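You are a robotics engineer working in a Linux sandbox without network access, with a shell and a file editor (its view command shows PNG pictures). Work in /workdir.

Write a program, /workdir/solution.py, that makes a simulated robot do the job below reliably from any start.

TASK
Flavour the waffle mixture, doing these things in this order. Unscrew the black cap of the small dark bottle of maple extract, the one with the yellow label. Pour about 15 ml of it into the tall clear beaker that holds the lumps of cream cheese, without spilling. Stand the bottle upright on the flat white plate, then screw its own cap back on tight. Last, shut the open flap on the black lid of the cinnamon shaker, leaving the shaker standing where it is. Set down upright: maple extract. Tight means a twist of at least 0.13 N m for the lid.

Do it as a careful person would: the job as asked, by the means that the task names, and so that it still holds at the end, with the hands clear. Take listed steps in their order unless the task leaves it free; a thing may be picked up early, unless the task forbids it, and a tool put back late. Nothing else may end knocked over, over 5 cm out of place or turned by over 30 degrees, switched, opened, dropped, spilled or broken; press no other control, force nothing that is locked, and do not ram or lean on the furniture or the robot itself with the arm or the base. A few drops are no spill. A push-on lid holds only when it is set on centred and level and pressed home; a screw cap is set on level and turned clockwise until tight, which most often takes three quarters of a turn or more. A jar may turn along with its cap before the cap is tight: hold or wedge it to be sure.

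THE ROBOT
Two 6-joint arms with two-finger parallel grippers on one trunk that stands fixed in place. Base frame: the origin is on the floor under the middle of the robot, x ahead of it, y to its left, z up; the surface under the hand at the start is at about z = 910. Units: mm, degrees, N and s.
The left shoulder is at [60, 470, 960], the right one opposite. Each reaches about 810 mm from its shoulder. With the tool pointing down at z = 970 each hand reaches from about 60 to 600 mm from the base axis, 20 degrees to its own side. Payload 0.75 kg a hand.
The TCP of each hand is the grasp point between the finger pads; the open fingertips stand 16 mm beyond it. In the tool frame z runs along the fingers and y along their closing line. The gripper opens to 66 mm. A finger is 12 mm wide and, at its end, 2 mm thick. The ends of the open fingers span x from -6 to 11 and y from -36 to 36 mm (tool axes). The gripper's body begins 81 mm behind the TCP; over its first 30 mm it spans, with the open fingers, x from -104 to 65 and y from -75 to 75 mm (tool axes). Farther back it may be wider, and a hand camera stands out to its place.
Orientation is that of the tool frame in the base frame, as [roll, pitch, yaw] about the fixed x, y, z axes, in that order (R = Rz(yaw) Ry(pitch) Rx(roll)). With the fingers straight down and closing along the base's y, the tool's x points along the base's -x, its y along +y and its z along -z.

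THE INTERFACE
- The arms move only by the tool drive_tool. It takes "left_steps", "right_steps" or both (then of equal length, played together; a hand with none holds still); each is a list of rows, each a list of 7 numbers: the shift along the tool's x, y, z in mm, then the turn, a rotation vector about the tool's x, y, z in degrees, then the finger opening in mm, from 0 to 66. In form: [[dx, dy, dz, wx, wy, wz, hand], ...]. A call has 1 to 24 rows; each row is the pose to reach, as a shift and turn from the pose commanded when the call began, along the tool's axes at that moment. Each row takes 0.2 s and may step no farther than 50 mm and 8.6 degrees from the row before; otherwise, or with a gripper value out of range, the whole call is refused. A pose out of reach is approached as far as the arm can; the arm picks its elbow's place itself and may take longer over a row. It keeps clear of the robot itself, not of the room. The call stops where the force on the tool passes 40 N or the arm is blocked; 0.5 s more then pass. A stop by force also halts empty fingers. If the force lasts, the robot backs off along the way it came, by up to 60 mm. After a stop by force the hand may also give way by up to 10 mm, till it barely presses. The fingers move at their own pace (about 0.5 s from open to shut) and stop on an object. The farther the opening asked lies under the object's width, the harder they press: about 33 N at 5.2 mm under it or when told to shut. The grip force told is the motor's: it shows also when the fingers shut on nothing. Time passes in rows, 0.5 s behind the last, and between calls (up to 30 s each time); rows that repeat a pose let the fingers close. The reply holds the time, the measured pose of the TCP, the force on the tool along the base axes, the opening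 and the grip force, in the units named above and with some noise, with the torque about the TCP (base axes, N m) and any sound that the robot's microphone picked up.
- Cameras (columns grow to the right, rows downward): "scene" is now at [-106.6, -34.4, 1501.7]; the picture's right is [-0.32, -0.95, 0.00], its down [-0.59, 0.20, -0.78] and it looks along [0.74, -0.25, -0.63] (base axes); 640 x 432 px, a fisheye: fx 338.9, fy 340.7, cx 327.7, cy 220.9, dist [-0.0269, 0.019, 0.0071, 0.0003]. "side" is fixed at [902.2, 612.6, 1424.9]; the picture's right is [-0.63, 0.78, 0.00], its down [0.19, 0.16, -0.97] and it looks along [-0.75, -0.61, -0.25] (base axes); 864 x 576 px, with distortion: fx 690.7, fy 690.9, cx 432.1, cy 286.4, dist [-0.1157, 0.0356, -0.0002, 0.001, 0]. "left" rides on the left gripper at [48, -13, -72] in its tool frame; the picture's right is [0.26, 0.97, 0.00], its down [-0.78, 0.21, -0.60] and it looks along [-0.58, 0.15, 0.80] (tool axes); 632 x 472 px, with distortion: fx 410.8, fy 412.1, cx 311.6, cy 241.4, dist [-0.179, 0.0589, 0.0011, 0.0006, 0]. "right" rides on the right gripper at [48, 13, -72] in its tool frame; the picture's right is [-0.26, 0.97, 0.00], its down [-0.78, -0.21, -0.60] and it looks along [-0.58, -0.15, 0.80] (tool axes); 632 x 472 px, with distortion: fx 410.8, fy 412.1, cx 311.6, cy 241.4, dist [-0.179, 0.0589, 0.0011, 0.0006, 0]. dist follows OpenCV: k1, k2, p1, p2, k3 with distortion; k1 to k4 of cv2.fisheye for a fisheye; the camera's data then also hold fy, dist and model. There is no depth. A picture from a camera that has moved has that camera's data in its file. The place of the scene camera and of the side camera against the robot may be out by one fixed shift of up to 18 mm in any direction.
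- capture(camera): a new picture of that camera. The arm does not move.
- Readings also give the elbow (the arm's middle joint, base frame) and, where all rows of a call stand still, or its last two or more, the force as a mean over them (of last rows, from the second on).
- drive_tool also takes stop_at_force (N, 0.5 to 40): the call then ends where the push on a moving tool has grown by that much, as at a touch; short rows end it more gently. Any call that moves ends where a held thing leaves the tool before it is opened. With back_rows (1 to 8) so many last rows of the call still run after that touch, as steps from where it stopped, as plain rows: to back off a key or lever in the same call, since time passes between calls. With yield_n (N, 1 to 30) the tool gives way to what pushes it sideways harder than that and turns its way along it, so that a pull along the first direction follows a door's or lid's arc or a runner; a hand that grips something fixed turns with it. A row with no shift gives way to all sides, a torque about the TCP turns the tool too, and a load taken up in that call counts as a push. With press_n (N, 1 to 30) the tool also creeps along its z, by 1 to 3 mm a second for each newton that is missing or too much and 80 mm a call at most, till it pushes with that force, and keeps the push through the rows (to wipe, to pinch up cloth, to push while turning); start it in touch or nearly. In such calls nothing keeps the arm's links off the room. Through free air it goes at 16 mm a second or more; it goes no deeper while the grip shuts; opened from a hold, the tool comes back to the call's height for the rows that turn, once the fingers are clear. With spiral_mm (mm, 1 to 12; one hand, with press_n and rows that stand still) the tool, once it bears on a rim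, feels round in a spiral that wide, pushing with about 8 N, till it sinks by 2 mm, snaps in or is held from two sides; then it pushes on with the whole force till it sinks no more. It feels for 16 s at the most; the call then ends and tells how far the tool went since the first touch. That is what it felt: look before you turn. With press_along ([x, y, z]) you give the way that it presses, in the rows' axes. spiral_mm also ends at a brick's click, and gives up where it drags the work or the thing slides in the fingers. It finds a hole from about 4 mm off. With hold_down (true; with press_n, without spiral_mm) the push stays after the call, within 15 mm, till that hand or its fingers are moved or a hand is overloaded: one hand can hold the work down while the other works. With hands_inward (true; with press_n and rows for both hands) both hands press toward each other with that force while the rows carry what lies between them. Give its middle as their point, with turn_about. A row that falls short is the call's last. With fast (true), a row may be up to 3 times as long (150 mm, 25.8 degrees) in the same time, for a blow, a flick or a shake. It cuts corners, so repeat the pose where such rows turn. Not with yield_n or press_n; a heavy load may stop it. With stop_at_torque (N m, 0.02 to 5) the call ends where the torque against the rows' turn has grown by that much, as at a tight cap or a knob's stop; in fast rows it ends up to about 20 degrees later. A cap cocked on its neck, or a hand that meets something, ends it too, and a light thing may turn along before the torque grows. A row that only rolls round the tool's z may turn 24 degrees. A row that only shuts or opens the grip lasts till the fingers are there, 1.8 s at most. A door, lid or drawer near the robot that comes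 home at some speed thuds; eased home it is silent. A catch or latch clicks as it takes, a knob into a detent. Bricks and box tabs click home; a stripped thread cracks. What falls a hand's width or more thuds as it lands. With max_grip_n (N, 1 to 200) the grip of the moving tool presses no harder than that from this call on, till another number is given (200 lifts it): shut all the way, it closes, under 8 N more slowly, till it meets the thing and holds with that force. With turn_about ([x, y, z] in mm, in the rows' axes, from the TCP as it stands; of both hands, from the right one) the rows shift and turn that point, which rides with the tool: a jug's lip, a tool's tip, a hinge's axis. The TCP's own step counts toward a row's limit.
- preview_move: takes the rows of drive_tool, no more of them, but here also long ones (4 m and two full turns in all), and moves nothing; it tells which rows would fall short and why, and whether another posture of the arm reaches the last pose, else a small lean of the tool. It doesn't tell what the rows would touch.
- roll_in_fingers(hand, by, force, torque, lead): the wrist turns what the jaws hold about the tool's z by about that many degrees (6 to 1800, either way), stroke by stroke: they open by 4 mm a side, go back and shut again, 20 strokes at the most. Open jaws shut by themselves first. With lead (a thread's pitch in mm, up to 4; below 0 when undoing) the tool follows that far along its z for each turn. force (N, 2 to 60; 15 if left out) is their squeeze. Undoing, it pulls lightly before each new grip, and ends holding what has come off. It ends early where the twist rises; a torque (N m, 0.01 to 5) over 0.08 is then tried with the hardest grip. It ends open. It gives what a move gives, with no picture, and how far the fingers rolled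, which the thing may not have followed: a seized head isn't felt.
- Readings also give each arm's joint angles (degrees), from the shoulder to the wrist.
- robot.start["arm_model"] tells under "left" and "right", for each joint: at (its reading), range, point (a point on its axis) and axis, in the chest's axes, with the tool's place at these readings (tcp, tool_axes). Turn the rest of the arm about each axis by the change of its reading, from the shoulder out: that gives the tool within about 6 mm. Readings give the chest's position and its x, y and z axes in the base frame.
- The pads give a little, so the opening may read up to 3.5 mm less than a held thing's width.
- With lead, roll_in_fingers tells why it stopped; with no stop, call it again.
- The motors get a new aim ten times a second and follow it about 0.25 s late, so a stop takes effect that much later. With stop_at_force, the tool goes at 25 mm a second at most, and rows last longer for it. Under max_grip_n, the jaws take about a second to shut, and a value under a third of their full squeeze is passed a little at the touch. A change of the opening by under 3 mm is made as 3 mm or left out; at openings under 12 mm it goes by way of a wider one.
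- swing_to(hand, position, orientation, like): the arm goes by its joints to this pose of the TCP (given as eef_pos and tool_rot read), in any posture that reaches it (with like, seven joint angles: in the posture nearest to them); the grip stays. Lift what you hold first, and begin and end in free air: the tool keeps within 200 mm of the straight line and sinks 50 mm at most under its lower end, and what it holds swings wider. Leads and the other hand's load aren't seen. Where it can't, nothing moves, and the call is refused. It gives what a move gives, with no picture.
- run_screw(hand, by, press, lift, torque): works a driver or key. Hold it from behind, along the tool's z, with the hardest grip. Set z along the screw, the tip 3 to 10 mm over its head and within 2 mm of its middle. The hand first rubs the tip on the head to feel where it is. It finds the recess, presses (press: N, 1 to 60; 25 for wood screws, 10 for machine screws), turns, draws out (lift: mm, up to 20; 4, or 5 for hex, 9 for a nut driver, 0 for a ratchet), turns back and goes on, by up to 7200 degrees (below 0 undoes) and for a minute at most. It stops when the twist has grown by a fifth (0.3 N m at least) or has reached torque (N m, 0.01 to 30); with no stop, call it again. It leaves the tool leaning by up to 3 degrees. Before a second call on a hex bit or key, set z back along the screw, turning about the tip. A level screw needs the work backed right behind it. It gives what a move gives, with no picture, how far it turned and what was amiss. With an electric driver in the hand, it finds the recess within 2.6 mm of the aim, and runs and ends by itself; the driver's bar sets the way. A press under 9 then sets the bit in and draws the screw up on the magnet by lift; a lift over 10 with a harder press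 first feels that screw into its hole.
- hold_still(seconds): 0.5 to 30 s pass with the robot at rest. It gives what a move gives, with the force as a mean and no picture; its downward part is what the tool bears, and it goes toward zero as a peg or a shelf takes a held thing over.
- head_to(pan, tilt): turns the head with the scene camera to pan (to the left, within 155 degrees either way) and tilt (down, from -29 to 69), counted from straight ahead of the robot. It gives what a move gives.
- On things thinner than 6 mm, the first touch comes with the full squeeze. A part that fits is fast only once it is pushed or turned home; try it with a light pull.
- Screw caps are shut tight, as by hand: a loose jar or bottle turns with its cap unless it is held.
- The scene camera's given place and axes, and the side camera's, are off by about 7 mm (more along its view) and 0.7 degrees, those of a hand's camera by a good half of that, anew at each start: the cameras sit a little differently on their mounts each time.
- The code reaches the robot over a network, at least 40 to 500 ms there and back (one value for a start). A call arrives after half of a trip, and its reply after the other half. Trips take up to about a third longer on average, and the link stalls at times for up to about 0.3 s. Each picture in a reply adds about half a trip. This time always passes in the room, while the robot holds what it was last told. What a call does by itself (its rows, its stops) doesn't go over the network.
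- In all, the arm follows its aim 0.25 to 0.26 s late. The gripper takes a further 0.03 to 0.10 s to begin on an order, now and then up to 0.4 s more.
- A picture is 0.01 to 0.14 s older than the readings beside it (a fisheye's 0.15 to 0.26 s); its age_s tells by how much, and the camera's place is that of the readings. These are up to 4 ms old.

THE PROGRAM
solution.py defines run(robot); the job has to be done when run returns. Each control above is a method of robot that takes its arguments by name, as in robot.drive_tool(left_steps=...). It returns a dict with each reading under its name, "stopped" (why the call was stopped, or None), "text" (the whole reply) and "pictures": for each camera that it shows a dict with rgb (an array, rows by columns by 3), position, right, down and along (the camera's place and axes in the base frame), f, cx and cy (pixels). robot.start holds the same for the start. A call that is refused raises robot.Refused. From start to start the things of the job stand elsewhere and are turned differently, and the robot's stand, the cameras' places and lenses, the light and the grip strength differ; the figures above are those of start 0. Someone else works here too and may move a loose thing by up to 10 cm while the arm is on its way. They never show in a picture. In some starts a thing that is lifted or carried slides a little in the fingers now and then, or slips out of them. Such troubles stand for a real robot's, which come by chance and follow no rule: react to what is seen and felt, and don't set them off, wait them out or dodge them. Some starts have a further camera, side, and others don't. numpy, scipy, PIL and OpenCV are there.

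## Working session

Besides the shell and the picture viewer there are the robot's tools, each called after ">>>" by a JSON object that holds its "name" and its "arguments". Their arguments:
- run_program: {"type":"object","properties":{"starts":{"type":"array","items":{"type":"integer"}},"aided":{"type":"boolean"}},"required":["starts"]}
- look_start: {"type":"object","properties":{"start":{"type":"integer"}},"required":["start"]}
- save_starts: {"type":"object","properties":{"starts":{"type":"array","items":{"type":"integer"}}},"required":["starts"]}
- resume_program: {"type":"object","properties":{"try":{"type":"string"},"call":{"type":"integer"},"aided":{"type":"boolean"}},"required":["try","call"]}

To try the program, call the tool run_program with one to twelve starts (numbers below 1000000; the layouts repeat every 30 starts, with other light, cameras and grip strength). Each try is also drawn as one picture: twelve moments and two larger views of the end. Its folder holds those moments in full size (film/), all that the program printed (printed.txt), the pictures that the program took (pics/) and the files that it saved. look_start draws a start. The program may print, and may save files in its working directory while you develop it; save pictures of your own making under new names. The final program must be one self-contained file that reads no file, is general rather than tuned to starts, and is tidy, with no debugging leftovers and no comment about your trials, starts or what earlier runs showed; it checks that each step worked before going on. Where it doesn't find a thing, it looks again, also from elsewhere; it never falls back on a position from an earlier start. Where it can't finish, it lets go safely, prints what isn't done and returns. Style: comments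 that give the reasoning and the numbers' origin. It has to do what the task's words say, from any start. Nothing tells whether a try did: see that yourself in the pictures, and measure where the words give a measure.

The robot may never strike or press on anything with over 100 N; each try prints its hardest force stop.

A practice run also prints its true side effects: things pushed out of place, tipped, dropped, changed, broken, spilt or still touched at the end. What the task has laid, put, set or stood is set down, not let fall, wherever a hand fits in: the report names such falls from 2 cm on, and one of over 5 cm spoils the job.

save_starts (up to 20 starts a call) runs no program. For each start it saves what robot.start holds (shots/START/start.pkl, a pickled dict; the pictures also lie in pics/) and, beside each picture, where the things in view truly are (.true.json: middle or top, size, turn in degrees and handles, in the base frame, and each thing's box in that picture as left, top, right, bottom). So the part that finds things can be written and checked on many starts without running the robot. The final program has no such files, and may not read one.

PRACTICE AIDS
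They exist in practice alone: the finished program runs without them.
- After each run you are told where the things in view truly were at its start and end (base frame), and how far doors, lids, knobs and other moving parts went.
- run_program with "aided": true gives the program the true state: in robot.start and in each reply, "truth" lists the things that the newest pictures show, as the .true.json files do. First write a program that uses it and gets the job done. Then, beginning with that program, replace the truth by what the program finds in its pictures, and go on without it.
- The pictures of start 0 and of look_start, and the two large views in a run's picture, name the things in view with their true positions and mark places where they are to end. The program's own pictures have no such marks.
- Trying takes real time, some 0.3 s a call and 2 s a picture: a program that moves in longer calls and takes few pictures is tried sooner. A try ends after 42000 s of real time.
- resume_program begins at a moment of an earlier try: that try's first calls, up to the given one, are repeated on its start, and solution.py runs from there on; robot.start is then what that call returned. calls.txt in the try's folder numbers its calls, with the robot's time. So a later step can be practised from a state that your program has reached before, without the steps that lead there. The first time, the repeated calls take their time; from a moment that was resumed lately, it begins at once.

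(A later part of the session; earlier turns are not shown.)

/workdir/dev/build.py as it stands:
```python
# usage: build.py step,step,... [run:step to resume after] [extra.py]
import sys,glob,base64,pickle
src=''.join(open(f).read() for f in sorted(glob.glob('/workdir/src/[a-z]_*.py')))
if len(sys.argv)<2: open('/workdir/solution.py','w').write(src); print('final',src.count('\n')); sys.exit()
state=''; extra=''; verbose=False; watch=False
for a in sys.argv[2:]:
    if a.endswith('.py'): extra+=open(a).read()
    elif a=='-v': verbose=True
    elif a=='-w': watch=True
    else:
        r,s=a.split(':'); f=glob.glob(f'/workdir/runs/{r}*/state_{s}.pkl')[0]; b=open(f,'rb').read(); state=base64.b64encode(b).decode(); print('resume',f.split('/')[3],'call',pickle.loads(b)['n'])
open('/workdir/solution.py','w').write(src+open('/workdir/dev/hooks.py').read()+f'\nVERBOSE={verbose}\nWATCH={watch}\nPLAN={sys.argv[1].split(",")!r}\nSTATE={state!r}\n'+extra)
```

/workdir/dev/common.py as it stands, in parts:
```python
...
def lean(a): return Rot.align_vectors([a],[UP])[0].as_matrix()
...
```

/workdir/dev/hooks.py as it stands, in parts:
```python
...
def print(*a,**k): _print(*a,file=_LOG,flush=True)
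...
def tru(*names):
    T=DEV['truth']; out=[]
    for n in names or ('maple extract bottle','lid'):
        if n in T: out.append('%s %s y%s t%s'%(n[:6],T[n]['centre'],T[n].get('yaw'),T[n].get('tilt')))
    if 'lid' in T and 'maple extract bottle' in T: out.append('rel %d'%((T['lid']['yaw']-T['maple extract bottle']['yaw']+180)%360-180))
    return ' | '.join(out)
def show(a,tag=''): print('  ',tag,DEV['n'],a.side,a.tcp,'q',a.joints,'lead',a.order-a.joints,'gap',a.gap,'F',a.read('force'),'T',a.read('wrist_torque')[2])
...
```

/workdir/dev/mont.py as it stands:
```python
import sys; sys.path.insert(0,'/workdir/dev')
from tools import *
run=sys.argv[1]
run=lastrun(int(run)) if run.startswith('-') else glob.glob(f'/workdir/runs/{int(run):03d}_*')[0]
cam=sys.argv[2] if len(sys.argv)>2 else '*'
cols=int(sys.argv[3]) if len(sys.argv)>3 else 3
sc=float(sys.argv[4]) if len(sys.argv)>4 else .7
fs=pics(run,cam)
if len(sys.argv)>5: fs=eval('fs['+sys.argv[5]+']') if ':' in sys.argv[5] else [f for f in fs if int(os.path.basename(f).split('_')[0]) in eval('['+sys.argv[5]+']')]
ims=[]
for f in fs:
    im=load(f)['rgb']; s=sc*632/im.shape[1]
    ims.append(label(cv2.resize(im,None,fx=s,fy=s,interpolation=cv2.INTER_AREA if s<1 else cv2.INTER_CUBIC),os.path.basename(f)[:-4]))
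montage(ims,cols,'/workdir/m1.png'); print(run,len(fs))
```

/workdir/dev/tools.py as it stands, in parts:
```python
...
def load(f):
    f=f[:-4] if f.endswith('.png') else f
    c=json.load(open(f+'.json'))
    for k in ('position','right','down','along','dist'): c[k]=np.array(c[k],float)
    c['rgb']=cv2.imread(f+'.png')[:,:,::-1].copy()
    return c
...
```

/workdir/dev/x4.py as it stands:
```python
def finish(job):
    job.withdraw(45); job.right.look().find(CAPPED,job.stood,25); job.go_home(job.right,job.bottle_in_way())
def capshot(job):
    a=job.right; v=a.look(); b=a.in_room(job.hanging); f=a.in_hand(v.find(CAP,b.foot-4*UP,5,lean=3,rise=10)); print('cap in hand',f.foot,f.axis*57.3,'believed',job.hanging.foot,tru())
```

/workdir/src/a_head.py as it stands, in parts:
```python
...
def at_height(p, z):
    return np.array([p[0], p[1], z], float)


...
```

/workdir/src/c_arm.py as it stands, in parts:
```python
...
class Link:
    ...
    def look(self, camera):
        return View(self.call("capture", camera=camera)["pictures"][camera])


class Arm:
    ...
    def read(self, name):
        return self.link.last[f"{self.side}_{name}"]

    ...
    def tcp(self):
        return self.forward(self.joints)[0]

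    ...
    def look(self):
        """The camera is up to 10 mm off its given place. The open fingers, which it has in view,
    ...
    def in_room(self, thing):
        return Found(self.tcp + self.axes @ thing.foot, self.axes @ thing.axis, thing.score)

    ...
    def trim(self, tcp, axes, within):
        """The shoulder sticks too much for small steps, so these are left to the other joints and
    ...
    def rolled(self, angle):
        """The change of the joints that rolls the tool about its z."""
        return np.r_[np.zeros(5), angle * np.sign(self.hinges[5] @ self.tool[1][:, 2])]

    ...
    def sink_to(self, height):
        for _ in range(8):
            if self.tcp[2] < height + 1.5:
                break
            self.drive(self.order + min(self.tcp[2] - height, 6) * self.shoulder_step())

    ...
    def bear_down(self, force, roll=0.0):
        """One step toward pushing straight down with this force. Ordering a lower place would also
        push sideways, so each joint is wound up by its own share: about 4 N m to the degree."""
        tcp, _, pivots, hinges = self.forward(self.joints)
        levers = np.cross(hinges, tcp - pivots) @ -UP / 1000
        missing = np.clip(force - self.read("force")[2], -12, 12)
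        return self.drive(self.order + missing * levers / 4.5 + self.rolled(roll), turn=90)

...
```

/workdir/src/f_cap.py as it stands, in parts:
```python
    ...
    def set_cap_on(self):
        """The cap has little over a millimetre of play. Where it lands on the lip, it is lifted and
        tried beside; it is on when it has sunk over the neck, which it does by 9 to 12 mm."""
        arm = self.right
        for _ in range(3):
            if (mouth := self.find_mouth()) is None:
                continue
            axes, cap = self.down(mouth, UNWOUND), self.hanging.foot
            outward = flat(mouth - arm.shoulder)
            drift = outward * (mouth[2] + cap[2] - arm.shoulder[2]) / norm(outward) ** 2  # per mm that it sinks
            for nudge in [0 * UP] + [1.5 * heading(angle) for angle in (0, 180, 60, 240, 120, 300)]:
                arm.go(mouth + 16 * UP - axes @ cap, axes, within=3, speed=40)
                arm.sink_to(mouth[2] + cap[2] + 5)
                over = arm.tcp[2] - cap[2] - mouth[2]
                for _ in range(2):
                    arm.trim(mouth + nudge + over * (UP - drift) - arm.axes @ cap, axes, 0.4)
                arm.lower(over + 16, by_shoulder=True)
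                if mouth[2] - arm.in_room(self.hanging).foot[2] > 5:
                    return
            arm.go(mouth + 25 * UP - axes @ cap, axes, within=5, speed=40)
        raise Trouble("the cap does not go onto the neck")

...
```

```bash
cd /workdir; cat runs/028_start0/log.txt | cut -c1-230
```

```text
   find (7, 'right') CAPPED 0.56 [479.3 -81.2 908.7] d [-3.1 16.2 -1.3] lean [-2.   2.1]
   find (10, 'right') CAPPED 0.53 [466.1 -66.5 909.6] d [ 0.5  0.4 -0.4] lean [-0.1 -0.1]
   find (15, 'right') CAPPED 0.53 [464.8 -67.4 909.1] d [-0.4 -0.1 -0.2] lean [-0.6 -0.4]
   find (20, 'right') CAPPED 0.45 [460.8 -70.  909.5] d [-0.4 -0.3  1.4] lean [-0.4 -0.3]
   find (24, 'right') CAPPED 0.44 [459.4 -70.8 909.4] d [0.7 0.5 0.3] lean [-0.1 -0. ]
   fingers 0 25 right [ 456.5  -73.9 1002.6] q [44.9 32.2 55.1  0.3 78.   0.1] lead [-0.2 -2.1 -0.5  0.4 -0.  -0.1] gap 21.6 F [3.8, 3.8, -0.5] T -0.01
      before maple  [405.0, -467.0, 986.0] y-59.0 t2 | lid [404.0, -467.0, 1026.0] y-59.0 t2 | rel 0
   lower 46 True [ 392.7 -457.8 1033.9] by [  1.    1.5 -32.4] maple  [406.0, -465.0, 956.0] y-58.0 t1 | lid [405.0, -465.0, 996.0] y-58.0 t1 | rel 0
   fingers 35 47 right [ 390.4 -457.   999. ] q [  1.8 -13.5 117.7   1.   60.7  -0.7] lead [-0.1  0.5  0.2 -0.  -0.3  0.1] gap 35.2 F [-4.4, 0.6, 0.4] T -0.02
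   fingers 66 49 right [ 367.5 -459.7 1082.5] q [  1.2 -20.  107.6   1.2  76.5  -0.9] lead [ 0.2 -1.  -0.6 -0.3 -0.1  0.3] gap 66.0 F [2.1, 1.7, -9.0] T -0.01
   find (53, 'right') CAPPED 0.51 [ 398.1 -454.   908.5] d [11.8  4.5 -1.5] lean [ 0.6 -0.1]
   find (56, 'right') CAPPED 0.44 [ 401.6 -454.7  907.9] d [-0.8 -0.3 -2.1] lean [ 0.  -0.2]
   find (58, 'right') CAPPED 0.47 [ 402.  -456.6  911. ] d [ 0.2 -0.8  3.1] lean [-0.1  0.3]
   find (60, 'right') CAPPED 0.48 [ 401.3 -454.3  911.7] d [0.  0.4 0.7] lean [-0.3  0.1]
   fingers 0 61 right [ 399.4 -453.7  999. ] q [  2.7  -2.2 104.4   0.1  78.3   0.1] lead [-0.2  0.5  0.1 -0.  -0.2 -0.3] gap 21.6 F [-7.4, 0.3, 1.0] T 0.04
== fetch_bottle call 65 t 112.1 real 230 maple  [127.0, -46.0, 1032.0] y-143.0 t2 | lid [125.0, -45.0, 1072.0] y-143.0 t2 | rel 0
   find (68, 'left') LABELLED 0.95 [118.6 -45.3 980.2] d [ 6.3 -1.6 -8.8] lean [-2.9  2.5]
   find (70, 'left') LABELLED 0.86 [119.  -43.4 980.1] d [ 0.4  1.9 -0.1] lean [-2.8  1.3]
   find (74, 'left') LABELLED 0.70 [120.6 -43.6 980.9] d [ 1.6 -0.3  0.8] lean [-2.9  1.5]
   fingers 0 79 left [ 117.4  -42.7 1012.7] q [ 83.   13.  127.6  -1.9 -52.3  -1.7] lead [-0.2 -1.5 -0.6  0.  -1.1  0.2] gap 38.0 F [-0.8, 2.5, -3.4] T -0.22
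== hand_to_left call 79 t 138.2 real 67 maple  [127.0, -43.0, 1033.0] y-143.0 t3 | lid [126.0, -42.0, 1073.0] y-143.0 t2 | rel 0
   find (80, 'right') CAPPED 0.38 [114.2 -39.7 988.6] d [1.  1.1 5.6] lean [-1.4  0.8]
   find (84, 'left') LABELLED 0.62 [124.8 -44.8 984.8] d [ 5. -1.  0.] lean [-4.2  3.3]
== unscrew call 84 t 149.3 real 23 maple  [128.0, -42.0, 1035.0] y-143.0 t3 | lid [125.0, -40.0, 1100.0] y-173.0 t2 | rel -30
      before maple  [129.0, -43.0, 1039.0] y-143.0 t3 | lid [403.0, -468.0, 944.0] y-51.0 t3 | rel 92
   lower 103 True [ 396.5 -458.1  955. ] by [  0.2  -0.1 -25.9] maple  [129.0, -43.0, 1040.0] y-143.0 t4 | lid [404.0, -468.0, 919.0] y-51.0 t1 | rel 92
   fingers 35 104 right [ 395.2 -458.2  928.4] q [  2.1   1.1 114.7   0.   64.2   0.8] lead [-0.1  0.4  0.4  0.1 -0.2 -0.3] gap 35.2 F [-1.1, -0.2, 3.0] T 0.08
   fingers 66 106 right [ 398.  -456.9 1023.5] q [  2.1  -4.  101.7   0.2  81.7   0.4] lead [-0.1 -1.7 -0.  -0.1 -0.   0.1] gap 66.0 F [2.6, 0.3, -7.6] T -0.01
== park_cap call 106 t 181.0 real 50 maple  [129.0, -43.0, 1041.0] y-143.0 t4 | lid [404.0, -468.0, 919.0] y-51.0 t0 | rel 92
   find (109, 'left') LABELLED 0.57 [ 121.2  -39.5 1089.2] d [-2.2  5.1 -4.1] lean [-2.8 -0.5]
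   fingers 0 118 right [ 113.4  -41.5 1085. ] q [  83.4   16.1   63.7   -1.2  101.2 -164.3] lead [-0.2 -2.3 -0.1  1.3 -0.3  0.1] gap 17.2 F [0.5, -1.3, -3.1] T 0.01
   fingers 66 119 left [ 118.8  -47.7 1019.4] q [ 82.5  15.2 126.5  -3.  -57.7  -1.9] lead [-0.2 -0.5 -0.4  0.  -0.2 -0.4] gap 65.6 F [-3.0, 5.9, 1.7] T 0.1
== hand_back call 122 t 214.9 real 46 maple  [127.0, -44.0, 1043.0] y-143.0 t4 | lid [404.0, -468.0, 919.0] y-51.0 t0 | rel 92
   find (126, 'right') PLATE_RIM 0.65 [ 337.1 -223.1  913.1] d [-7.1 -3.8  3.1] lean [ 0.1 -0.2]
      before maple  [347.0, -232.0, 983.0] y14.0 t3 | lid [404.0, -468.0, 919.0] y-51.0 t0 | rel -65
   lower 140 True [ 336.7 -222.9 1036.3] by [ -2.5  -2.  -20.7] maple  [345.0, -234.0, 963.0] y14.0 t4 | lid [404.0, -468.0, 919.0] y-51.0 t0 | rel -65
   fingers 30 141 right [ 333.7 -225.2 1016. ] q [41.8  1.6 96.5  0.  81.2  0.1] lead [-0.2 -0.9  0.   0.5 -0.2 -0.5] gap 30.4 F [-3.5, -3.3, -5.7] T 0.01
   fingers 66 143 right [ 332.8 -226.2 1065.9] q [41.7  0.6 88.2  0.2 90.2 -0.5] lead [-0.1 -1.4 -0.7  0.3  0.3  0.1] gap 65.6 F [-1.1, 0.5, -7.5] T -0.01
== stand_on_plate call 143 t 244.3 real 49 maple  [348.0, -232.0, 962.0] y14.0 t0 | lid [404.0, -468.0, 919.0] y-51.0 t0 | rel -65
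   find (145, 'right') CAP 0.77 [ 397.6 -457.5  909.8] d [ 0.8  0.8 -0.2] lean [0.2 0.1]
   find (148, 'right') CAP 0.75 [ 397.4 -457.9  911.4] d [-0.2 -0.4  1.6] lean [0.1 0.1]
   fingers 0 150 right [ 397.1 -457.5  929.6] q [  1.9   1.2 114.3   0.6  64.3  -0.6] lead [-0.2  0.5  0.2 -0.  -0.1 -0.1] gap 21.2 F [-1.1, -0.3, 7.9] T -0.09
   fingers 33 151 right [ 396.9 -457.6  929.1] q [  1.8   1.3 114.3   0.6  64.3  -0.6] lead [-0.2  0.5  0.2 -0.  -0.2 -0.1] gap 33.2 F [0.5, 1.9, 5.0] T -0.04
   fingers 0 153 right [ 396.8 -458.2  927.2] q [  1.8   1.6 114.4   0.5  64.2 -90.6] lead [-0.1  0.1  0.2  0.  -0.1 -0.1] gap 21.6 F [-3.3, -0.4, 4.5] T -0.02
== pick_cap call 155 t 264.4 real 24 maple  [348.0, -232.0, 962.0] y14.0 t0 | lid [402.0, -468.0, 991.0] y-51.0 t0 | rel -65
   find (156, 'right') CAP 0.82 [ 397.  -458.2  982.5] d [-0.  -0.4  3.3] lean [ 0.2 -0.2]
cap in hand [ 0.4  0.  16.5] [ -0.4  -0.1 -57.3] believed [ 0.   0.  15.8] maple  [348.0, -232.0, 962.0] y14.0 t0 | lid [402.0, -468.0, 991.0] y-51.0 t0 | rel -65
== capshot call 156 t 264.4 real 2 maple  [348.0, -232.0, 962.0] y14.0 t0 | lid [402.0, -468.0, 991.0] y-51.0 t0 | rel -65
   find (158, 'right') UNCAPPED 0.30 [ 335.2 -223.8  916.9] d [ 1.6  1.6 -7.2] lean [ 0.6 -0.2]
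   find (161, 'right') UNCAPPED 0.31 [ 338.6 -225.1  915.9] d [-0.1  0.1 -8.2] lean [ 0.  -0.2]
   find (163, 'right') UNCAPPED 0.36 [ 339.5 -221.7  916.1] d [ 0.8  3.5 -8.1] lean [ 0.2 -1.2]
      before maple  [348.0, -232.0, 962.0] y14.0 t0 | lid [346.0, -233.0, 1021.0] y49.0 t2 | rel 35
   lower 185 True [ 339.4 -227.4 1028.1] by [  3.9   3.7 -14.9] maple  [348.0, -231.0, 963.0] y15.0 t4 | lid [350.0, -229.0, 1005.0] y49.0 t4 | rel 34
== set_cap_on call 185 t 298.5 real 59 maple  [348.0, -231.0, 963.0] y15.0 t4 | lid [350.0, -229.0, 1005.0] y49.0 t4 | rel 34
FAIL screw_tight [('screw_tight', 1324), ('_b', 1442), ('bear_down', 739), ('drive', 603), ('_c', 1410), ('call', 439), ('call', 67), ('_answer', 53)] Refused: row 1 steps farther than a row can; nothing moved
    185 left [ 298.4  470.6 1166.3] q [ -0.1 -20.1  89.8  -0.1 109.1  -0.3] lead [-0.1 -0.7  0.2  0.  -0.3  0.1] gap 65.6 F [1.9, 0.2, 0.1] T 0.01
    185 right [ 343.3 -223.7 1013.2] q [  41.     6.9   90.4    0.1   87.6 -165. ] lead [-0.3  0.   0.2  0.4 -0.4 -0.1] gap 21.2 F [-2.1, 0.5, 5.0] T -0.03
```

```bash
cd /workdir; cat > dev/calls.py <<'E'
import sys,pickle,glob,numpy as np
np.set_printoptions(precision=1,suppress=True,linewidth=200)
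run=glob.glob(f'/workdir/runs/{int(sys.argv[1]):03d}_*')[0]; a,b=int(sys.argv[2]),int(sys.argv[3]); s=sys.argv[4] if len(sys.argv)>4 else 'right'
C,F=pickle.load(open(run+'/log.pkl','rb'))
for n,name,r in C:
    if a<=n<=b: print(n,name[:5],'%.1f'%r['clock'],np.array(r[s+'_eef_pos']),np.array(r[s+'_joint angles'])[[0,1,3,4,5,6]],'F',np.array(r[s+'_force']),'T',r[s+'_wrist_torque'][2],'gap',r[s+'_finger_gap'],'g',r[s+'_grip_force'])
E
python3 dev/calls.py 28 162 186; python3 dev/mont.py 28 right 3 0.9 -6:
```

```text
162 drive 278.3 [ 349.6 -230.2 1053.9] [  41.1    2.7   88.    -2.7   88.7 -164.5] F [-8.7 -7.1 -6.3] T -0.03 gap 21.2 g 33.0
164 drive 280.6 [ 350.3 -230.9 1039.3] [  40.9    2.7   90.8   -2.7   85.7 -165.2] F [ 9.6 10.1  5.6] T -0.01 gap 21.2 g 33.2
165 drive 281.5 [ 350.1 -231.2 1036. ] [  40.8    2.7   91.4   -2.5   85.  -165.2] F [6.  6.1 7. ] T 0.0 gap 21.2 g 32.7
166 drive 282.4 [ 350.3 -230.3 1032.6] [  40.7    3.1   91.5   -2.3   85.  -165.3] F [-1.7 -1.4  3.3] T -0.01 gap 21.2 g 33.7
167 drive 283.4 [ 351.3 -229.7 1028.8] [  40.7    3.7   91.5   -2.2   84.7 -165.3] F [ 0.  -0.3  5.1] T 0.03 gap 21.2 g 33.4
168 drive 284.3 [ 347.2 -232.  1025.5] [  40.8    3.9   91.9   -2.2   85.8 -165.2] F [-1.1 -2.2  1.9] T 0.07 gap 21.2 g 33.0
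169 drive 285.2 [ 349.  -229.2 1030. ] [  41.     4.    90.9   -2.3   86.  -165. ] F [-10.1 -10.2  -6.6] T 0.03 gap 21.2 g 33.7
170 drive 286.2 [ 349.4 -228.7 1030.6] [  41.1    4.    90.8   -2.3   86.  -165. ] F [-10.   -7.6  -6.5] T -0.04 gap 21.2 g 33.2
171 drive 287.1 [ 349.1 -231.  1030.9] [  41.1    4.    90.7   -2.8   86.4 -165. ] F [-2.3 -2.7 -2.1] T 0.05 gap 21.2 g 32.8
172 drive 288.0 [ 349.1 -230.9 1026.3] [  40.9    4.    91.6   -2.3   85.5 -165.1] F [4.2 4.5 6.6] T -0.03 gap 21.2 g 32.8
173 drive 289.0 [ 347.9 -230.8 1027.8] [  40.8    4.    91.3   -2.1   86.2 -165.2] F [-10.8 -10.7  -7.3] T 0.06 gap 21.2 g 33.0
174 drive 289.9 [ 348.3 -230.3 1028.1] [  40.9    4.    91.2   -2.1   86.1 -165.1] F [-8.5 -8.5 -4.5] T 0.03 gap 21.2 g 32.9
176 drive 291.2 [ 348.8 -229.4 1026.6] [  40.9    4.3   91.2   -2.2   85.9 -165.1] F [-11.  -10.8  -7.2] T 0.03 gap 21.2 g 33.0
177 drive 292.1 [ 349.6 -228.9 1025.7] [  40.9    4.5   91.1   -2.2   85.8 -165.1] F [-7.9 -6.  -2.1] T 0.01 gap 21.2 g 32.6
178 drive 293.0 [ 349.8 -228.8 1021.8] [  40.9    5.1   91.1   -2.2   85.9 -165.1] F [-8.6 -7.1 -3.9] T 0.03 gap 21.2 g 32.9
179 drive 293.9 [ 350.2 -228.  1017.9] [  40.9    5.7   91.1   -2.1   85.8 -165. ] F [-8.6 -9.8 -4.8] T 0.03 gap 21.2 g 33.0
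180 drive 294.8 [ 350.8 -227.7 1016.3] [  40.9    5.9   91.    -2.1   85.8 -165. ] F [-4.7 -3.2  1.2] T -0.01 gap 21.2 g 32.9
181 drive 295.8 [ 351.1 -227.4 1013.1] [  40.9    6.4   91.    -2.1   85.8 -165. ] F [-8.7 -6.2 -1.5] T 0.0 gap 21.2 g 33.2
182 drive 296.7 [ 351.3 -227.2 1012.9] [  40.9    6.5   91.    -2.1   85.8 -165. ] F [-9.9 -7.   1.7] T 0.0 gap 21.2 g 32.7
183 drive 297.6 [ 352.1 -226.6 1012.8] [  40.9    6.8   90.7   -2.1   86.  -165.1] F [-11.   -8.2   4.9] T 0.01 gap 21.2 g 33.0
184 drive 298.5 [ 352.2 -226.6 1013. ] [  40.9    6.9   90.6   -2.1   86.1 -165.1] F [-2.1  0.5  5. ] T -0.03 gap 21.2 g 33.0
/workdir/runs/028_start0 6
```

View /workdir/m1.png

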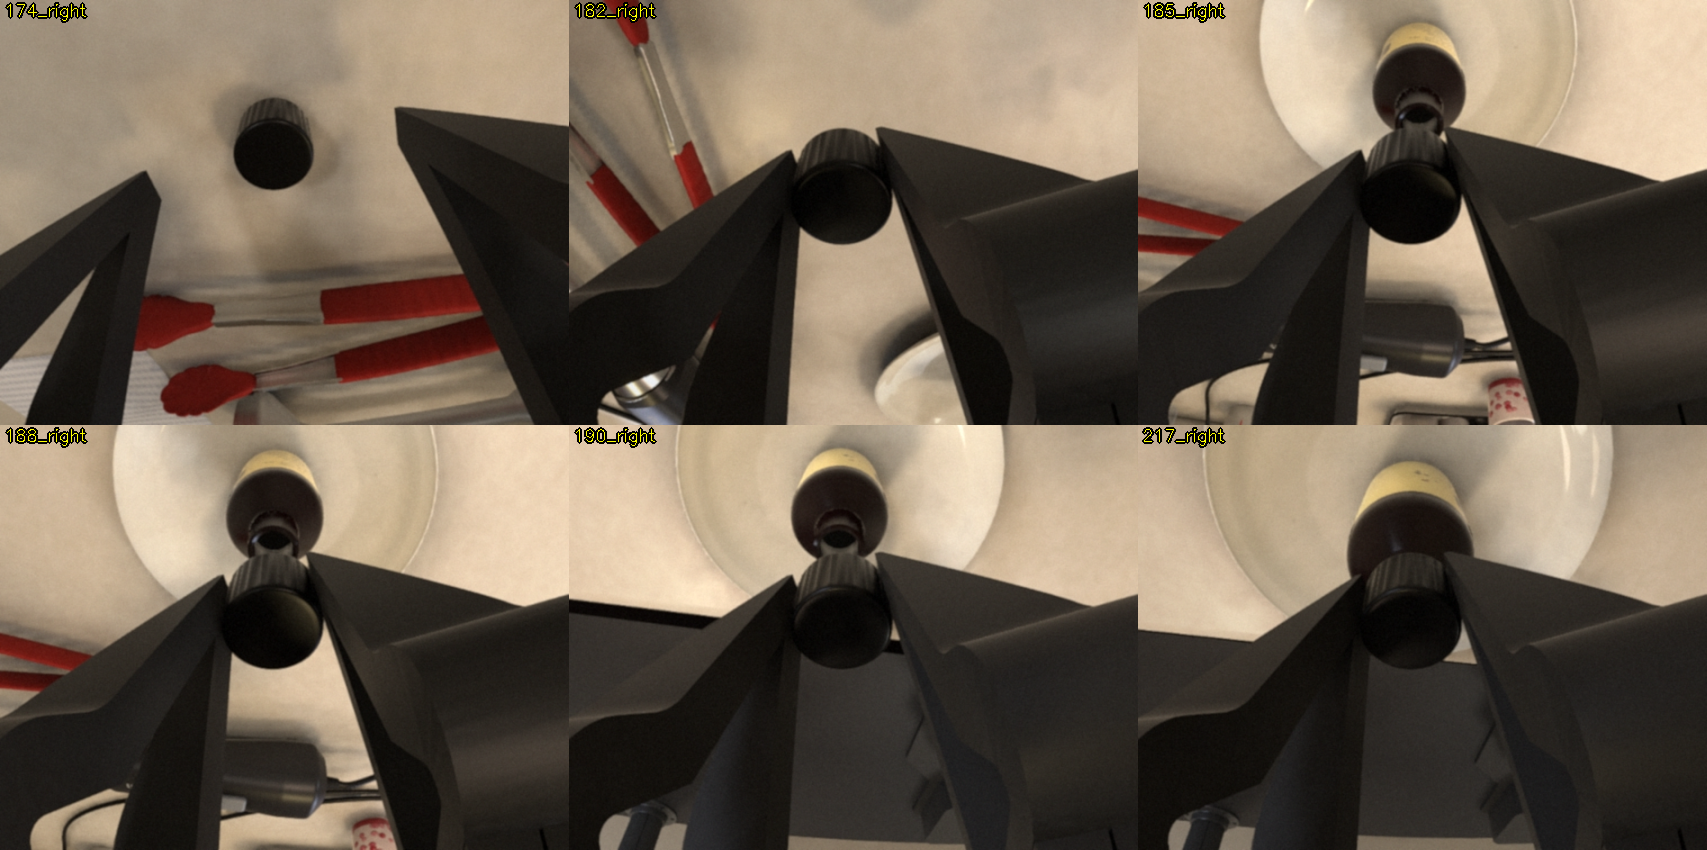

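```bash
cd /workdir; python3 - <<'E'
s=open('src/c_arm.py').read()
s=s.replace("+ self.rolled(roll), turn=90)","+ self.rolled(roll))")
open('src/c_arm.py','w').write(s)
s=open('src/f_cap.py').read()
s=s.replace("arm.sink_to(mouth[2] + cap[2] + 5)","arm.sink_to(mouth[2] + cap[2] + 6)")
s=s.replace("""                if mouth[2] - arm.in_room(self.hanging).foot[2] > 5:
                    return
""","""                if mouth[2] - arm.in_room(self.hanging).foot[2] > 5:
                    # The shoulder's arc has made the bottle lean.
                    return arm.trim(at_height(mouth - arm.axes @ cap, arm.tcp[2]), axes, 1.0)
""")
open('src/f_cap.py','w').write(s)
E
cat >> dev/x4.py <<'E'
def t(job): job.link.look('scene'); print(tru()); show(job.right)
E
python3 dev/build.py set_cap_on,t,screw_tight,t,finish,shut_flap 028:capshot -w dev/x4.py
```

```text
resume 028_start0 call 156
```

>>> {"name": "resume_program", "arguments": {"try": "028_start0", "call": 156, "aided": true}}

```text
start 0: the program ran to its end; ended at 538 s after 252 calls; force stops 3, the hardest at 40 N; side effects: none; picture: runs/029_start0/film.png
truly, at the start (base frame, mm): maple extract bottle middle [473.0, -79.0, 955.0], turned -17.0 degrees; mixing beaker middle [375.0, 64.0, 1005.0], turned -117.0 degrees; side plate middle [350.0, -232.0, 920.0], turned 100.0 degrees; cinnamon shaker flap middle [379.0, 180.0, 1055.0], turned to 88.0 degrees (shut 0.0, open 110.0); tongs middle [514.0, -431.0, 925.0], turned -90.0 degrees; cinnamon shaker cap middle [380.0, 180.0, 1029.0], turned -90.0 degrees; cereal bowl middle [564.0, 377.0, 962.0], turned -90.0 degrees; cinnamon shaker middle [380.0, 180.0, 972.0], turned -90.0 degrees; stick blender middle [575.0, -341.0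, 940.0], turned -90.0 degrees; blender button middle [575.0, -232.0, 969.0], slid to -0.0 (shut 0.0, open 3.0); cream cheese slice middle [363.0, 70.0, 971.0]
truly, at the end (base frame, mm): maple extract bottle middle [354.0, -237.0, 962.0], turned 118.0 degrees; mixing beaker middle [375.0, 64.0, 1005.0], turned -117.0 degrees; side plate middle [350.0, -232.0, 920.0], turned 100.0 degrees; cinnamon shaker flap middle [367.0, 180.0, 1041.0], turned to -0.0 degrees (shut 0.0, open 110.0); cinnamon shaker cap middle [381.0, 180.0, 1029.0], turned -90.0 degrees; cinnamon shaker middle [381.0, 180.0, 972.0], turned -90.0 degrees; cream cheese slice middle [363.0, 70.0, 971.0]; cream cheese lump middle [377.0, 67.0, 939.0]; lid middle [354.0, -237.0, 1002.0], turned -106.0 degrees; teaspoon measure middle [595.0, 137.0, 935.0], turned 166.0 degrees; sweetener bottle cap middle [518.0, -15.0, 917.0], turned -90.0 degrees; half teaspoon measure middle [620.0, 157.0, 933.0], turned 160.0 degrees; cereal bowl middle [564.0, 377.0, 962.0], turned -90.0 degrees; tongs middle [514.0, -431.0, 925.0], turned -90.0 degrees; amber sweetener bottle middle [649.0, 94.0, 976.0], turned -90.0 degrees; tablespoon measure middle [631.0, 185.0, 938.0], turned 173.0 degrees
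truly, parts that move: cinnamon shaker flap turns from 0 (shut) to 110 (open) degrees: 88 at the start, -0 to 88 on the way, -0 at the end; blender button slides from 0 (shut) to 3 (open) mm: -0 at the start, -0 to -0 on the way, -0 at the end; left gadget drawer slides from 0 (shut) to 360 (open) mm: 0 at the start, 0 to 0 on the way, 0 at the end; right gadget drawer slides from 0 (shut) to 360 (open) mm: 0 at the start, 0 to 0 on the way, 0 at the end; cutlery drawer slides from 0 (shut) to 360 (open) mm: 0 at the start, 0 to 0 on the way, 0 at the end
the flap does not click shut")
<run_path>.Trouble: the flap does not click shut
```

```bash
cd /workdir; ls runs | tail -3; cat runs/029_start0/log.txt | cut -c1-210
```

```text
027_start0
028_start0
029_start0
   find (158, 'right') UNCAPPED 0.31 [ 335.4 -223.3  916.4] d [ 1.8  2.  -7.7] lean [ 0.6 -0.7]
   find (162, 'right') UNCAPPED 0.30 [ 338.4 -227.3  916.4] d [-0.6  0.  -7.7] lean [0.2 0.1]
   find (164, 'right') UNCAPPED 0.37 [ 339.8 -224.4  916.5] d [ 0.8  2.9 -7.6] lean [ 0.1 -0.8]
      before maple  [348.0, -232.0, 962.0] y14.0 t0 | lid [345.0, -234.0, 1021.0] y49.0 t1 | rel 35
   lower 192 True [ 338.3 -229.  1028.3] by [ 1.   0.2 -4.4] maple  [348.0, -232.0, 962.0] y14.0 t0 | lid [346.0, -234.0, 1016.0] y49.0 t1 | rel 35
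      before maple  [348.0, -232.0, 962.0] y14.0 t0 | lid [347.0, -234.0, 1021.0] y49.0 t3 | rel 35
   lower 215 True [ 340.8 -228.7 1028.3] by [ 1.5  1.1 -3.9] maple  [348.0, -232.0, 962.0] y14.0 t1 | lid [348.0, -233.0, 1017.0] y49.0 t4 | rel 35
      before maple  [348.0, -232.0, 962.0] y14.0 t0 | lid [345.0, -233.0, 1019.0] y49.0 t3 | rel 35
   lower 232 True [ 338.6 -228.  1026.6] by [ 0.7  1.5 -2.4] maple  [348.0, -232.0, 962.0] y14.0 t0 | lid [346.0, -232.0, 1017.0] y49.0 t3 | rel 35
      before maple  [348.0, -232.0, 962.0] y14.0 t0 | lid [348.0, -232.0, 1021.0] y49.0 t2 | rel 35
   lower 258 True [ 341.  -226.9 1028.3] by [  1.8   2.4 -15.7] maple  [348.0, -231.0, 962.0] y14.0 t2 | lid [349.0, -230.0, 1005.0] y49.0 t3 | rel 35
== set_cap_on call 263 t 369.3 real 158 maple  [347.0, -232.0, 962.0] y16.0 t0 | lid [347.0, -232.0, 1005.0] y50.0 t1 | rel 34
maple  [347.0, -232.0, 962.0] y16.0 t0 | lid [347.0, -232.0, 1005.0] y50.0 t1 | rel 34
    264 right [ 340.8 -226.3 1012.1] q [  41.1    6.4   91.3   -0.2   87.4 -164.9] lead [-0.4  0.3  0.7 -0.7 -0.8  0.2] gap 21.6 F [-1.5, 2.6, 14.1] T 0.02
== t call 264 t 369.3 real 1 maple  [347.0, -232.0, 962.0] y16.0 t0 | lid [347.0, -232.0, 1005.0] y50.0 t1 | rel 34
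   bear 266 12 F [1.7, 2.8, 8.4] T 0.01 [ 341.9 -225.5 1012.2] q6 -123 lean [-3.1 -3.6] maple  [348.0, -232.0, 962.0] y16.0 t2 | rel -8
   bear 268 12 F [1.4, 4.3, 10.7] T 0.03 [ 343.6 -226.  1011.8] q6 -82 lean [-2.8 -3.6] maple  [349.0, -233.0, 962.0] y14.0 t3 | rel -48
   bear 270 12 F [-3.2, -0.5, 8.0] T 0.04 [ 343.6 -226.8 1011.4] q6 -41 lean [-2.9 -3.8] maple  [349.0, -233.0, 962.0] y14.0 t3 | rel -89
   bear 272 12 F [2.7, 3.7, 15.1] T 0.04 [ 342.6 -227.  1010.5] q6 0 lean [-3.1 -4. ] maple  [349.0, -233.0, 962.0] y14.0 t3 | rel -130
   bear 274 12 F [-7.2, -4.2, 5.1] T 0.03 [ 342.  -225.9 1010. ] q6 41 lean [-3.2 -3.8] maple  [349.0, -233.0, 962.0] y14.0 t3 | rel -171
   bear 276 12 F [5.6, 6.4, 19.5] T 0.05 [ 342.8 -225.4 1009.6] q6 82 lean [-3.1 -3.8] maple  [349.0, -233.0, 962.0] y14.0 t3 | rel 148
   bear 278 12 F [1.1, 3.8, 9.5] T 0.05 [ 342.6 -225.8 1009.4] q6 124 lean [-3.2 -3.9] maple  [348.0, -232.0, 962.0] y-24.0 t2 | rel 144
   bear 280 12 F [-1.8, 1.3, 9.2] T 0.13 [ 341.8 -226.6 1008.8] q6 165 lean [-3.4 -4.2] maple  [348.0, -233.0, 962.0] y-65.0 t1 | rel 144
   fingers 35 282 right [ 343.  -228.5 1008.6] q [ 41.1   6.7  91.7  -1.2  87.  164.9] lead [-0.4  0.1  0.4  0.2 -0.4 -0.2] gap 35.6 F [-0.1, 1.4, 5.1] T -0.08
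   fingers 0 284 right [ 344.2 -229.  1006.1] q [  41.1    7.    91.7   -1.4   86.8 -164.6] lead [-0.3 -0.3  0.3  0.4 -0.2 -0.4] gap 21.6 F [0.4, 0.4, 2.9] T -0.03
   bear 286 32.0 F [2.2, 2.7, 13.8] T -0.01 [ 343.9 -228.  1005.3] q6 -165 lean [-3.4 -4.6] maple  [347.0, -235.0, 962.0] y-65.0 t0 | rel 144
   bear 288 32.0 F [7.5, 7.3, 28.9] T -0.07 [ 343.7 -228.1 1005.1] q6 -165 lean [-3.3 -4.7] maple  [347.0, -235.0, 962.0] y-65.0 t0 | rel 144
   bear 290 32.0 F [1.4, 3.3, 26.5] T -0.02 [ 343.5 -228.3 1005. ] q6 -165 lean [-3.4 -4.6] maple  [347.0, -235.0, 962.0] y-65.0 t0 | rel 144
   bear 292 32.0 F [0.6, 2.0, 32.6] T 0.23 [ 341.4 -229.4 1004.3] q6 -125 lean [-4.  -4.9] maple  [344.0, -234.0, 962.0] y-95.0 t0 | rel 136
   STOP 293 stopped in row 6 (right hand): the force on the tool passed its limit at 40 N (the readings are from after the stop); the commanded pose is now the measured one
    > 293 stops so far: 1, the hardest at 40 N
    > 293 stopped in row 6 (right hand): the force on the tool passed its limit at 40 N (the readings are from after the stop); the commanded pose is now the measured one
   bear 294 32.0 F [-1.3, -1.6, -0.6] T -0.05 [ 340.4 -227.9 1004.9] q6 -95 lean [-4.1 -4.5] maple  [344.0, -231.0, 962.0] y-124.0 t1 | rel 136
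    > 295 stops so far: 1, the hardest at 40 N
   bear 296 32.0 F [5.9, 5.9, 15.9] T 0.07 [ 338.5 -225.8 1004.6] q6 -55 lean [-4.3 -4.2] maple  [344.0, -226.0, 962.0] y-164.0 t1 | rel 136
    > 297 stops so far: 1, the hardest at 40 N
   bear 298 32.0 F [7.1, 7.3, 28.2] T 0.23 [ 338.4 -226.6 1003.9] q6 -14 lean [-4.3 -4.3] maple  [347.0, -228.0, 962.0] y156.0 t0 | rel 136
    > 299 stops so far: 1, the hardest at 40 N
   bear 300 32.0 F [7.6, 9.7, 34.5] T 0.18 [ 335.  -226.  1003.7] q6 27 lean [-4.8 -4.1] maple  [346.0, -231.0, 962.0] y118.0 t1 | rel 135
    > 301 stops so far: 1, the hardest at 40 N
    > 302 stops so far: 1, the hardest at 40 N
   fingers 35 302 right [ 341.9 -229.9 1006.1] q [40.9  6.7 92.2 -0.8 86.9 26. ] lead [-0.2  0.1 -0.1 -0.1 -0.3  0.7] gap 35.2 F [-10.1, -8.3, -6.2] T -0.01
== screw_tight call 302 t 414.7 real 95 maple  [354.0, -237.0, 962.0] y118.0 t0 | lid [354.0, -237.0, 1002.0] y-106.0 t0 | rel 136
maple  [354.0, -237.0, 962.0] y118.0 t0 | lid [354.0, -237.0, 1002.0] y-106.0 t0 | rel 136
    303 right [ 341.9 -229.9 1006.1] q [40.9  6.7 92.2 -0.8 86.9 26. ] lead [-0.2  0.1 -0.1 -0.1 -0.3  0.7] gap 35.2 F [-10.1, -8.3, -6.2] T -0.01
== t call 303 t 414.7 real 1 maple  [354.0, -237.0, 962.0] y118.0 t0 | lid [354.0, -237.0, 1002.0] y-106.0 t0 | rel 136
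    > 304 stops so far: 1, the hardest at 40 N
    > 305 stops so far: 1, the hardest at 40 N
   fingers 66 305 right [ 342.5 -228.5 1048.9] q [41.1  6.7 84.  -1.  95.8 25.4] lead [-0.1  0.7 -0.7  0.1  0.1  0.4] gap 66.0 F [-12.1, -10.8, -6.9] T 0.02
   find (306, 'right') CAPPED 0.46 [ 345.3 -235.   916.4] d [ 6.3 -7.7 -7.7] lean [0.1 1. ]
    > 307 stops so far: 1, the hardest at 40 N
== finish call 307 t 422.7 real 9 maple  [354.0, -237.0, 962.0] y118.0 t0 | lid [354.0, -237.0, 1002.0] y-106.0 t0 | rel 136
    > 309 stops so far: 1, the hardest at 40 N
   find (310, 'left') SHAKER 0.45 [384.  182.  907.1] d [  0.7 -14.6  -2.9] lean [-1.   0.5]
    > 311 stops so far: 1, the hardest at 40 N
   find (312, 'left') SHAKER 0.46 [377.5 188.2 907. ] d [1.  2.2 0.4] lean [-0. -1.]
    > 313 stops so far: 1, the hardest at 40 N
   fingers 0 313 left [ 358.4  197.7 1135.3] q [ 42.   11.2  60.8   0.8 107.5   0. ] lead [-0.2 -0.3 -0.8 -0.1 -0.1 -0.1] gap 0.0 F [-7.2, 7.4, -7.1] T -0.1
    > 314 stops so far: 1, the hardest at 40 N
    > 315 stops so far: 1, the hardest at 40 N
    > 316 stops so far: 1, the hardest at 40 N
    > 317 stops so far: 1, the hardest at 40 N
    > 318 stops so far: 1, the hardest at 40 N
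      before maple  [354.0, -237.0, 962.0] y118.0 t0 | lid [354.0, -237.0, 1002.0] y-106.0 t0 | rel 136
    > 320 stops so far: 1, the hardest at 40 N
    > 321 stops so far: 1, the hardest at 40 N
    > 322 stops so far: 1, the hardest at 40 N
    > 323 stops so far: 1, the hardest at 40 N
    > 324 stops so far: 1, the hardest at 40 N
    > 325 stops so far: 1, the hardest at 40 N
    > 326 stops so far: 1, the hardest at 40 N
    > 327 stops so far: 1, the hardest at 40 N
    > 328 stops so far: 1, the hardest at 40 N
   lower 329 True [ 359.2  177.6 1078.8] by [ -3.7   0.5 -17.8] maple  [354.0, -237.0, 962.0] y118.0 t0 | lid [354.0, -237.0, 1002.0] y-106.0 t0 | rel 136
    > 330 stops so far: 1, the hardest at 40 N
   bear 331 10 F [2.9, -3.6, 9.5] T 0.01 [ 354.9  178.3 1060.8] q6 2 lean [ 0.7 -0.6] maple  [354.0, -237.0, 962.0] y118.0 t0 | rel 136
    > 332 stops so far: 1, the hardest at 40 N
   bear 333 18 F [3.6, -4.9, 17.5] T 0.01 [ 354.5  178.6 1059.9] q6 2 lean [ 0.5 -0.5] maple  [354.0, -237.0, 962.0] y118.0 t0 | rel 136
    > 334 stops so far: 1, the hardest at 40 N
   bear 335 26 F [1.0, -1.7, 20.5] T 0.02 [ 353.3  178.2 1057.7] q6 2 lean [ 0.1 -0.3] maple  [354.0, -237.0, 962.0] y118.0 t0 | rel 136
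   STOP 336 stopped in row 1 (left hand): the force on the tool passed its limit at 40 N (the readings are from after the stop); the commanded pose is now the measured one
    > 336 stops so far: 2, the hardest at 40 N
    > 336 stopped in row 1 (left hand): the force on the tool passed its limit at 40 N (the readings are from after the stop); the commanded pose is now the measured one
   bear 337 32 F [-4.7, 4.2, -3.3] T -0.01 [ 351.3  179.  1058.5] q6 2 lean [ 0.2 -0.2] maple  [354.0, -237.0, 962.0] y118.0 t0 | rel 136
    > 338 stops so far: 2, the hardest at 40 N
    > 339 stops so far: 2, the hardest at 40 N
   fingers 66 339 left [ 357.9  178.6 1120.1] q [ 44.3  12.3  62.4   0.  103.9   2.8] lead [ 0.1  1.  -1.3 -0.   0.6  0.3] gap 66.0 F [3.9, -5.0, 7.0] T 0.09
    > 341 stops so far: 2, the hardest at 40 N
   find (342, 'left') SHAKER 0.47 [378.6 177.4 906.5] d [ -4.6 -19.2  -3.5] lean [-1.   1.4]
    > 343 stops so far: 2, the hardest at 40 N
   find (344, 'left') SHAKER 0.51 [371.3 191.7 907. ] d [0.  3.1 1.6] lean [ 0.7 -1.3]
    > 345 stops so far: 2, the hardest at 40 N
   fingers 0 345 left [ 352.2  198.2 1139.6] q [ 42.5   9.   63.1   0.8 105.7   0. ] lead [-0.2 -1.1  0.5 -0.3 -0.5 -0.5] gap 0.0 F [3.8, -4.3, -0.6] T 0.03
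    > 346 stops so far: 2, the hardest at 40 N
    > 347 stops so far: 2, the hardest at 40 N
    > 348 stops so far: 2, the hardest at 40 N
    > 349 stops so far: 2, the hardest at 40 N
      before maple  [354.0, -237.0, 962.0] y118.0 t0 | lid [354.0, -237.0, 1002.0] y-106.0 t0 | rel 136
    > 351 stops so far: 2, the hardest at 40 N
    > 352 stops so far: 2, the hardest at 40 N
    > 353 stops so far: 2, the hardest at 40 N
    > 354 stops so far: 2, the hardest at 40 N
    > 355 stops so far: 2, the hardest at 40 N
    > 356 stops so far: 2, the hardest at 40 N
    > 357 stops so far: 2, the hardest at 40 N
    > 358 stops so far: 2, the hardest at 40 N
    > 359 stops so far: 2, the hardest at 40 N
   lower 360 True [ 357.7  172.5 1077.1] by [ -4.3   1.2 -18.7] maple  [354.0, -237.0, 962.0] y118.0 t0 | lid [354.0, -237.0, 1002.0] y-106.0 t0 | rel 136
    > 361 stops so far: 2, the hardest at 40 N
   bear 362 10 F [0.3, -1.5, 3.6] T -0.02 [ 352.7  174.1 1058.5] q6 4 lean [ 0.6 -0.2] maple  [354.0, -237.0, 962.0] y118.0 t0 | rel 136
    > 363 stops so far: 2, the hardest at 40 N
   bear 364 18 F [1.4, -3.9, 18.8] T 0.03 [ 352.4  174.3 1057.9] q6 4 lean [ 0.4 -0.1] maple  [354.0, -237.0, 962.0] y118.0 t0 | rel 136
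    > 365 stops so far: 2, the hardest at 40 N
   bear 366 26 F [9.4, -10.2, 33.0] T 0.03 [ 351.9  174.5 1057.8] q6 4 lean [ 0.4 -0.1] maple  [354.0, -237.0, 962.0] y118.0 t0 | rel 136
    > 367 stops so far: 2, the hardest at 40 N
   bear 368 32 F [0.8, -0.5, 23.5] T -0.03 [ 351.4  174.3 1057.9] q6 3 lean [ 0.4 -0.1] maple  [354.0, -237.0, 962.0] y118.0 t0 | rel 136
   STOP 369 stopped in row 1 (left hand): the force on the tool passed its limit at 40 N (the readings are from after the stop); the commanded pose is now the measured one
    > 369 stops so far: 3, the hardest at 40 N
    > 369 stopped in row 1 (left hand): the force on the tool passed its limit at 40 N (the readings are from after the stop); the commanded pose is now the measured one
   bear 370 32 F [-4.6, 4.5, -1.1] T -0.03 [ 350.   173.8 1058.3] q6 4 lean [ 0.4 -0.1] maple  [354.0, -237.0, 962.0] y118.0 t0 | rel 136
    > 371 stops so far: 3, the hardest at 40 N
    > 372 stops so far: 3, the hardest at 40 N
   fingers 66 372 left [ 357.1  173.1 1114.5] q [ 45.1  13.8  61.3  -0.3 104.8   3. ] lead [ 0.1  0.7 -0.7  0.1  0.4 -0.2] gap 65.6 F [-2.4, 3.7, -3.0] T -0.03
    > 374 stops so far: 3, the hardest at 40 N
   find (375, 'left') SHAKER 0.45 [378.2 177.4 907.2] d [ -5.5 -19.1  -2.8] lean [-1.   1.6]
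    > 376 stops so far: 3, the hardest at 40 N
   find (377, 'left') SHAKER 0.51 [370.1 193.  906.2] d [-0.3  3.5  0. ] lean [ 1.  -1.3]
    > 378 stops so far: 3, the hardest at 40 N
   fingers 0 378 left [ 353.5  203.  1139.2] q [ 42.1   8.5  63.8   0.3 105.6  -0.1] lead [ 0.4 -0.9 -0.  -0.3  0.   0.1] gap 0.0 F [7.6, -6.8, 3.9] T 0.02
    > 379 stops so far: 3, the hardest at 40 N
    > 380 stops so far: 3, the hardest at 40 N
    > 381 stops so far: 3, the hardest at 40 N
    > 382 stops so far: 3, the hardest at 40 N
      before maple  [354.0, -237.0, 962.0] y118.0 t0 | lid [354.0, -237.0, 1002.0] y-106.0 t0 | rel 136
    > 384 stops so far: 3, the hardest at 40 N
    > 385 stops so far: 3, the hardest at 40 N
    > 386 stops so far: 3, the hardest at 40 N
    > 387 stops so far: 3, the hardest at 40 N
    > 388 stops so far: 3, the hardest at 40 N
    > 389 stops so far: 3, the hardest at 40 N
    > 390 stops so far: 3, the hardest at 40 N
    > 391 stops so far: 3, the hardest at 40 N
    > 392 stops so far: 3, the hardest at 40 N
   lower 393 True [ 362.6  173.9 1075.4] by [ -3.9   0.8 -17. ] maple  [354.0, -237.0, 962.0] y118.0 t0 | lid [354.0, -237.0, 1002.0] y-106.0 t0 | rel 136
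    > 394 stops so far: 3, the hardest at 40 N
   bear 395 10 F [5.9, -6.6, 10.6] T 0.0 [ 358.2  175.9 1058. ] q6 3 lean [ 0.6 -0.5] maple  [354.0, -237.0, 962.0] y118.0 t0 | rel 136
    > 396 stops so far: 3, the hardest at 40 N
   bear 397 18 F [6.8, -6.3, 18.3] T -0.01 [ 358.   175.8 1057.8] q6 3 lean [ 0.6 -0.5] maple  [354.0, -237.0, 962.0] y118.0 t0 | rel 136
    > 398 stops so far: 3, the hardest at 40 N
   bear 399 26 F [9.7, -9.7, 28.8] T -0.02 [ 357.1  175.7 1057.8] q6 3 lean [ 0.5 -0.5] maple  [354.0, -237.0, 962.0] y118.0 t0 | rel 136
    > 400 stops so far: 3, the hardest at 40 N
   bear 401 32 F [8.5, -9.8, 32.9] T 0.01 [ 356.8  175.8 1057.8] q6 3 lean [ 0.5 -0.5] maple  [354.0, -237.0, 962.0] y118.0 t0 | rel 136
    > 402 stops so far: 3, the hardest at 40 N
   bear 403 32 F [6.8, -7.6, 32.0] T 0.04 [ 356.6  175.8 1057.8] q6 3 lean [ 0.5 -0.5] maple  [354.0, -237.0, 962.0] y118.0 t0 | rel 136
    > 404 stops so far: 3, the hardest at 40 N
    > 405 stops so far: 3, the hardest at 40 N
   fingers 66 405 left [ 366.8  174.6 1111.8] q [ 44.2  15.   60.1  -0.7 104.8   2.3] lead [ 0.2  0.6 -0.2  0.1  0.3  0.1] gap 65.6 F [4.6, -6.5, 7.3] T 0.08
FAIL shut_flap [('shut_flap', 1401)] <run_path>.Trouble: the flap does not click shut
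    405 left [ 366.8  174.6 1111.8] q [ 44.2  15.   60.1  -0.7 104.8   2.3] lead [ 0.2  0.6 -0.2  0.1  0.3  0.1] gap 65.6 F [4.6, -6.5, 7.3] T 0.08
    405 right [ 295.6 -472.4 1160.2] q [ -1.3 -20.1  91.1   1.  109.3  -1.3] lead [ 1.1 -1.2  0.6 -0.6  0.   1.6] gap 66.0 F [-0.2, -0.1, -0.5] T 0.02
```

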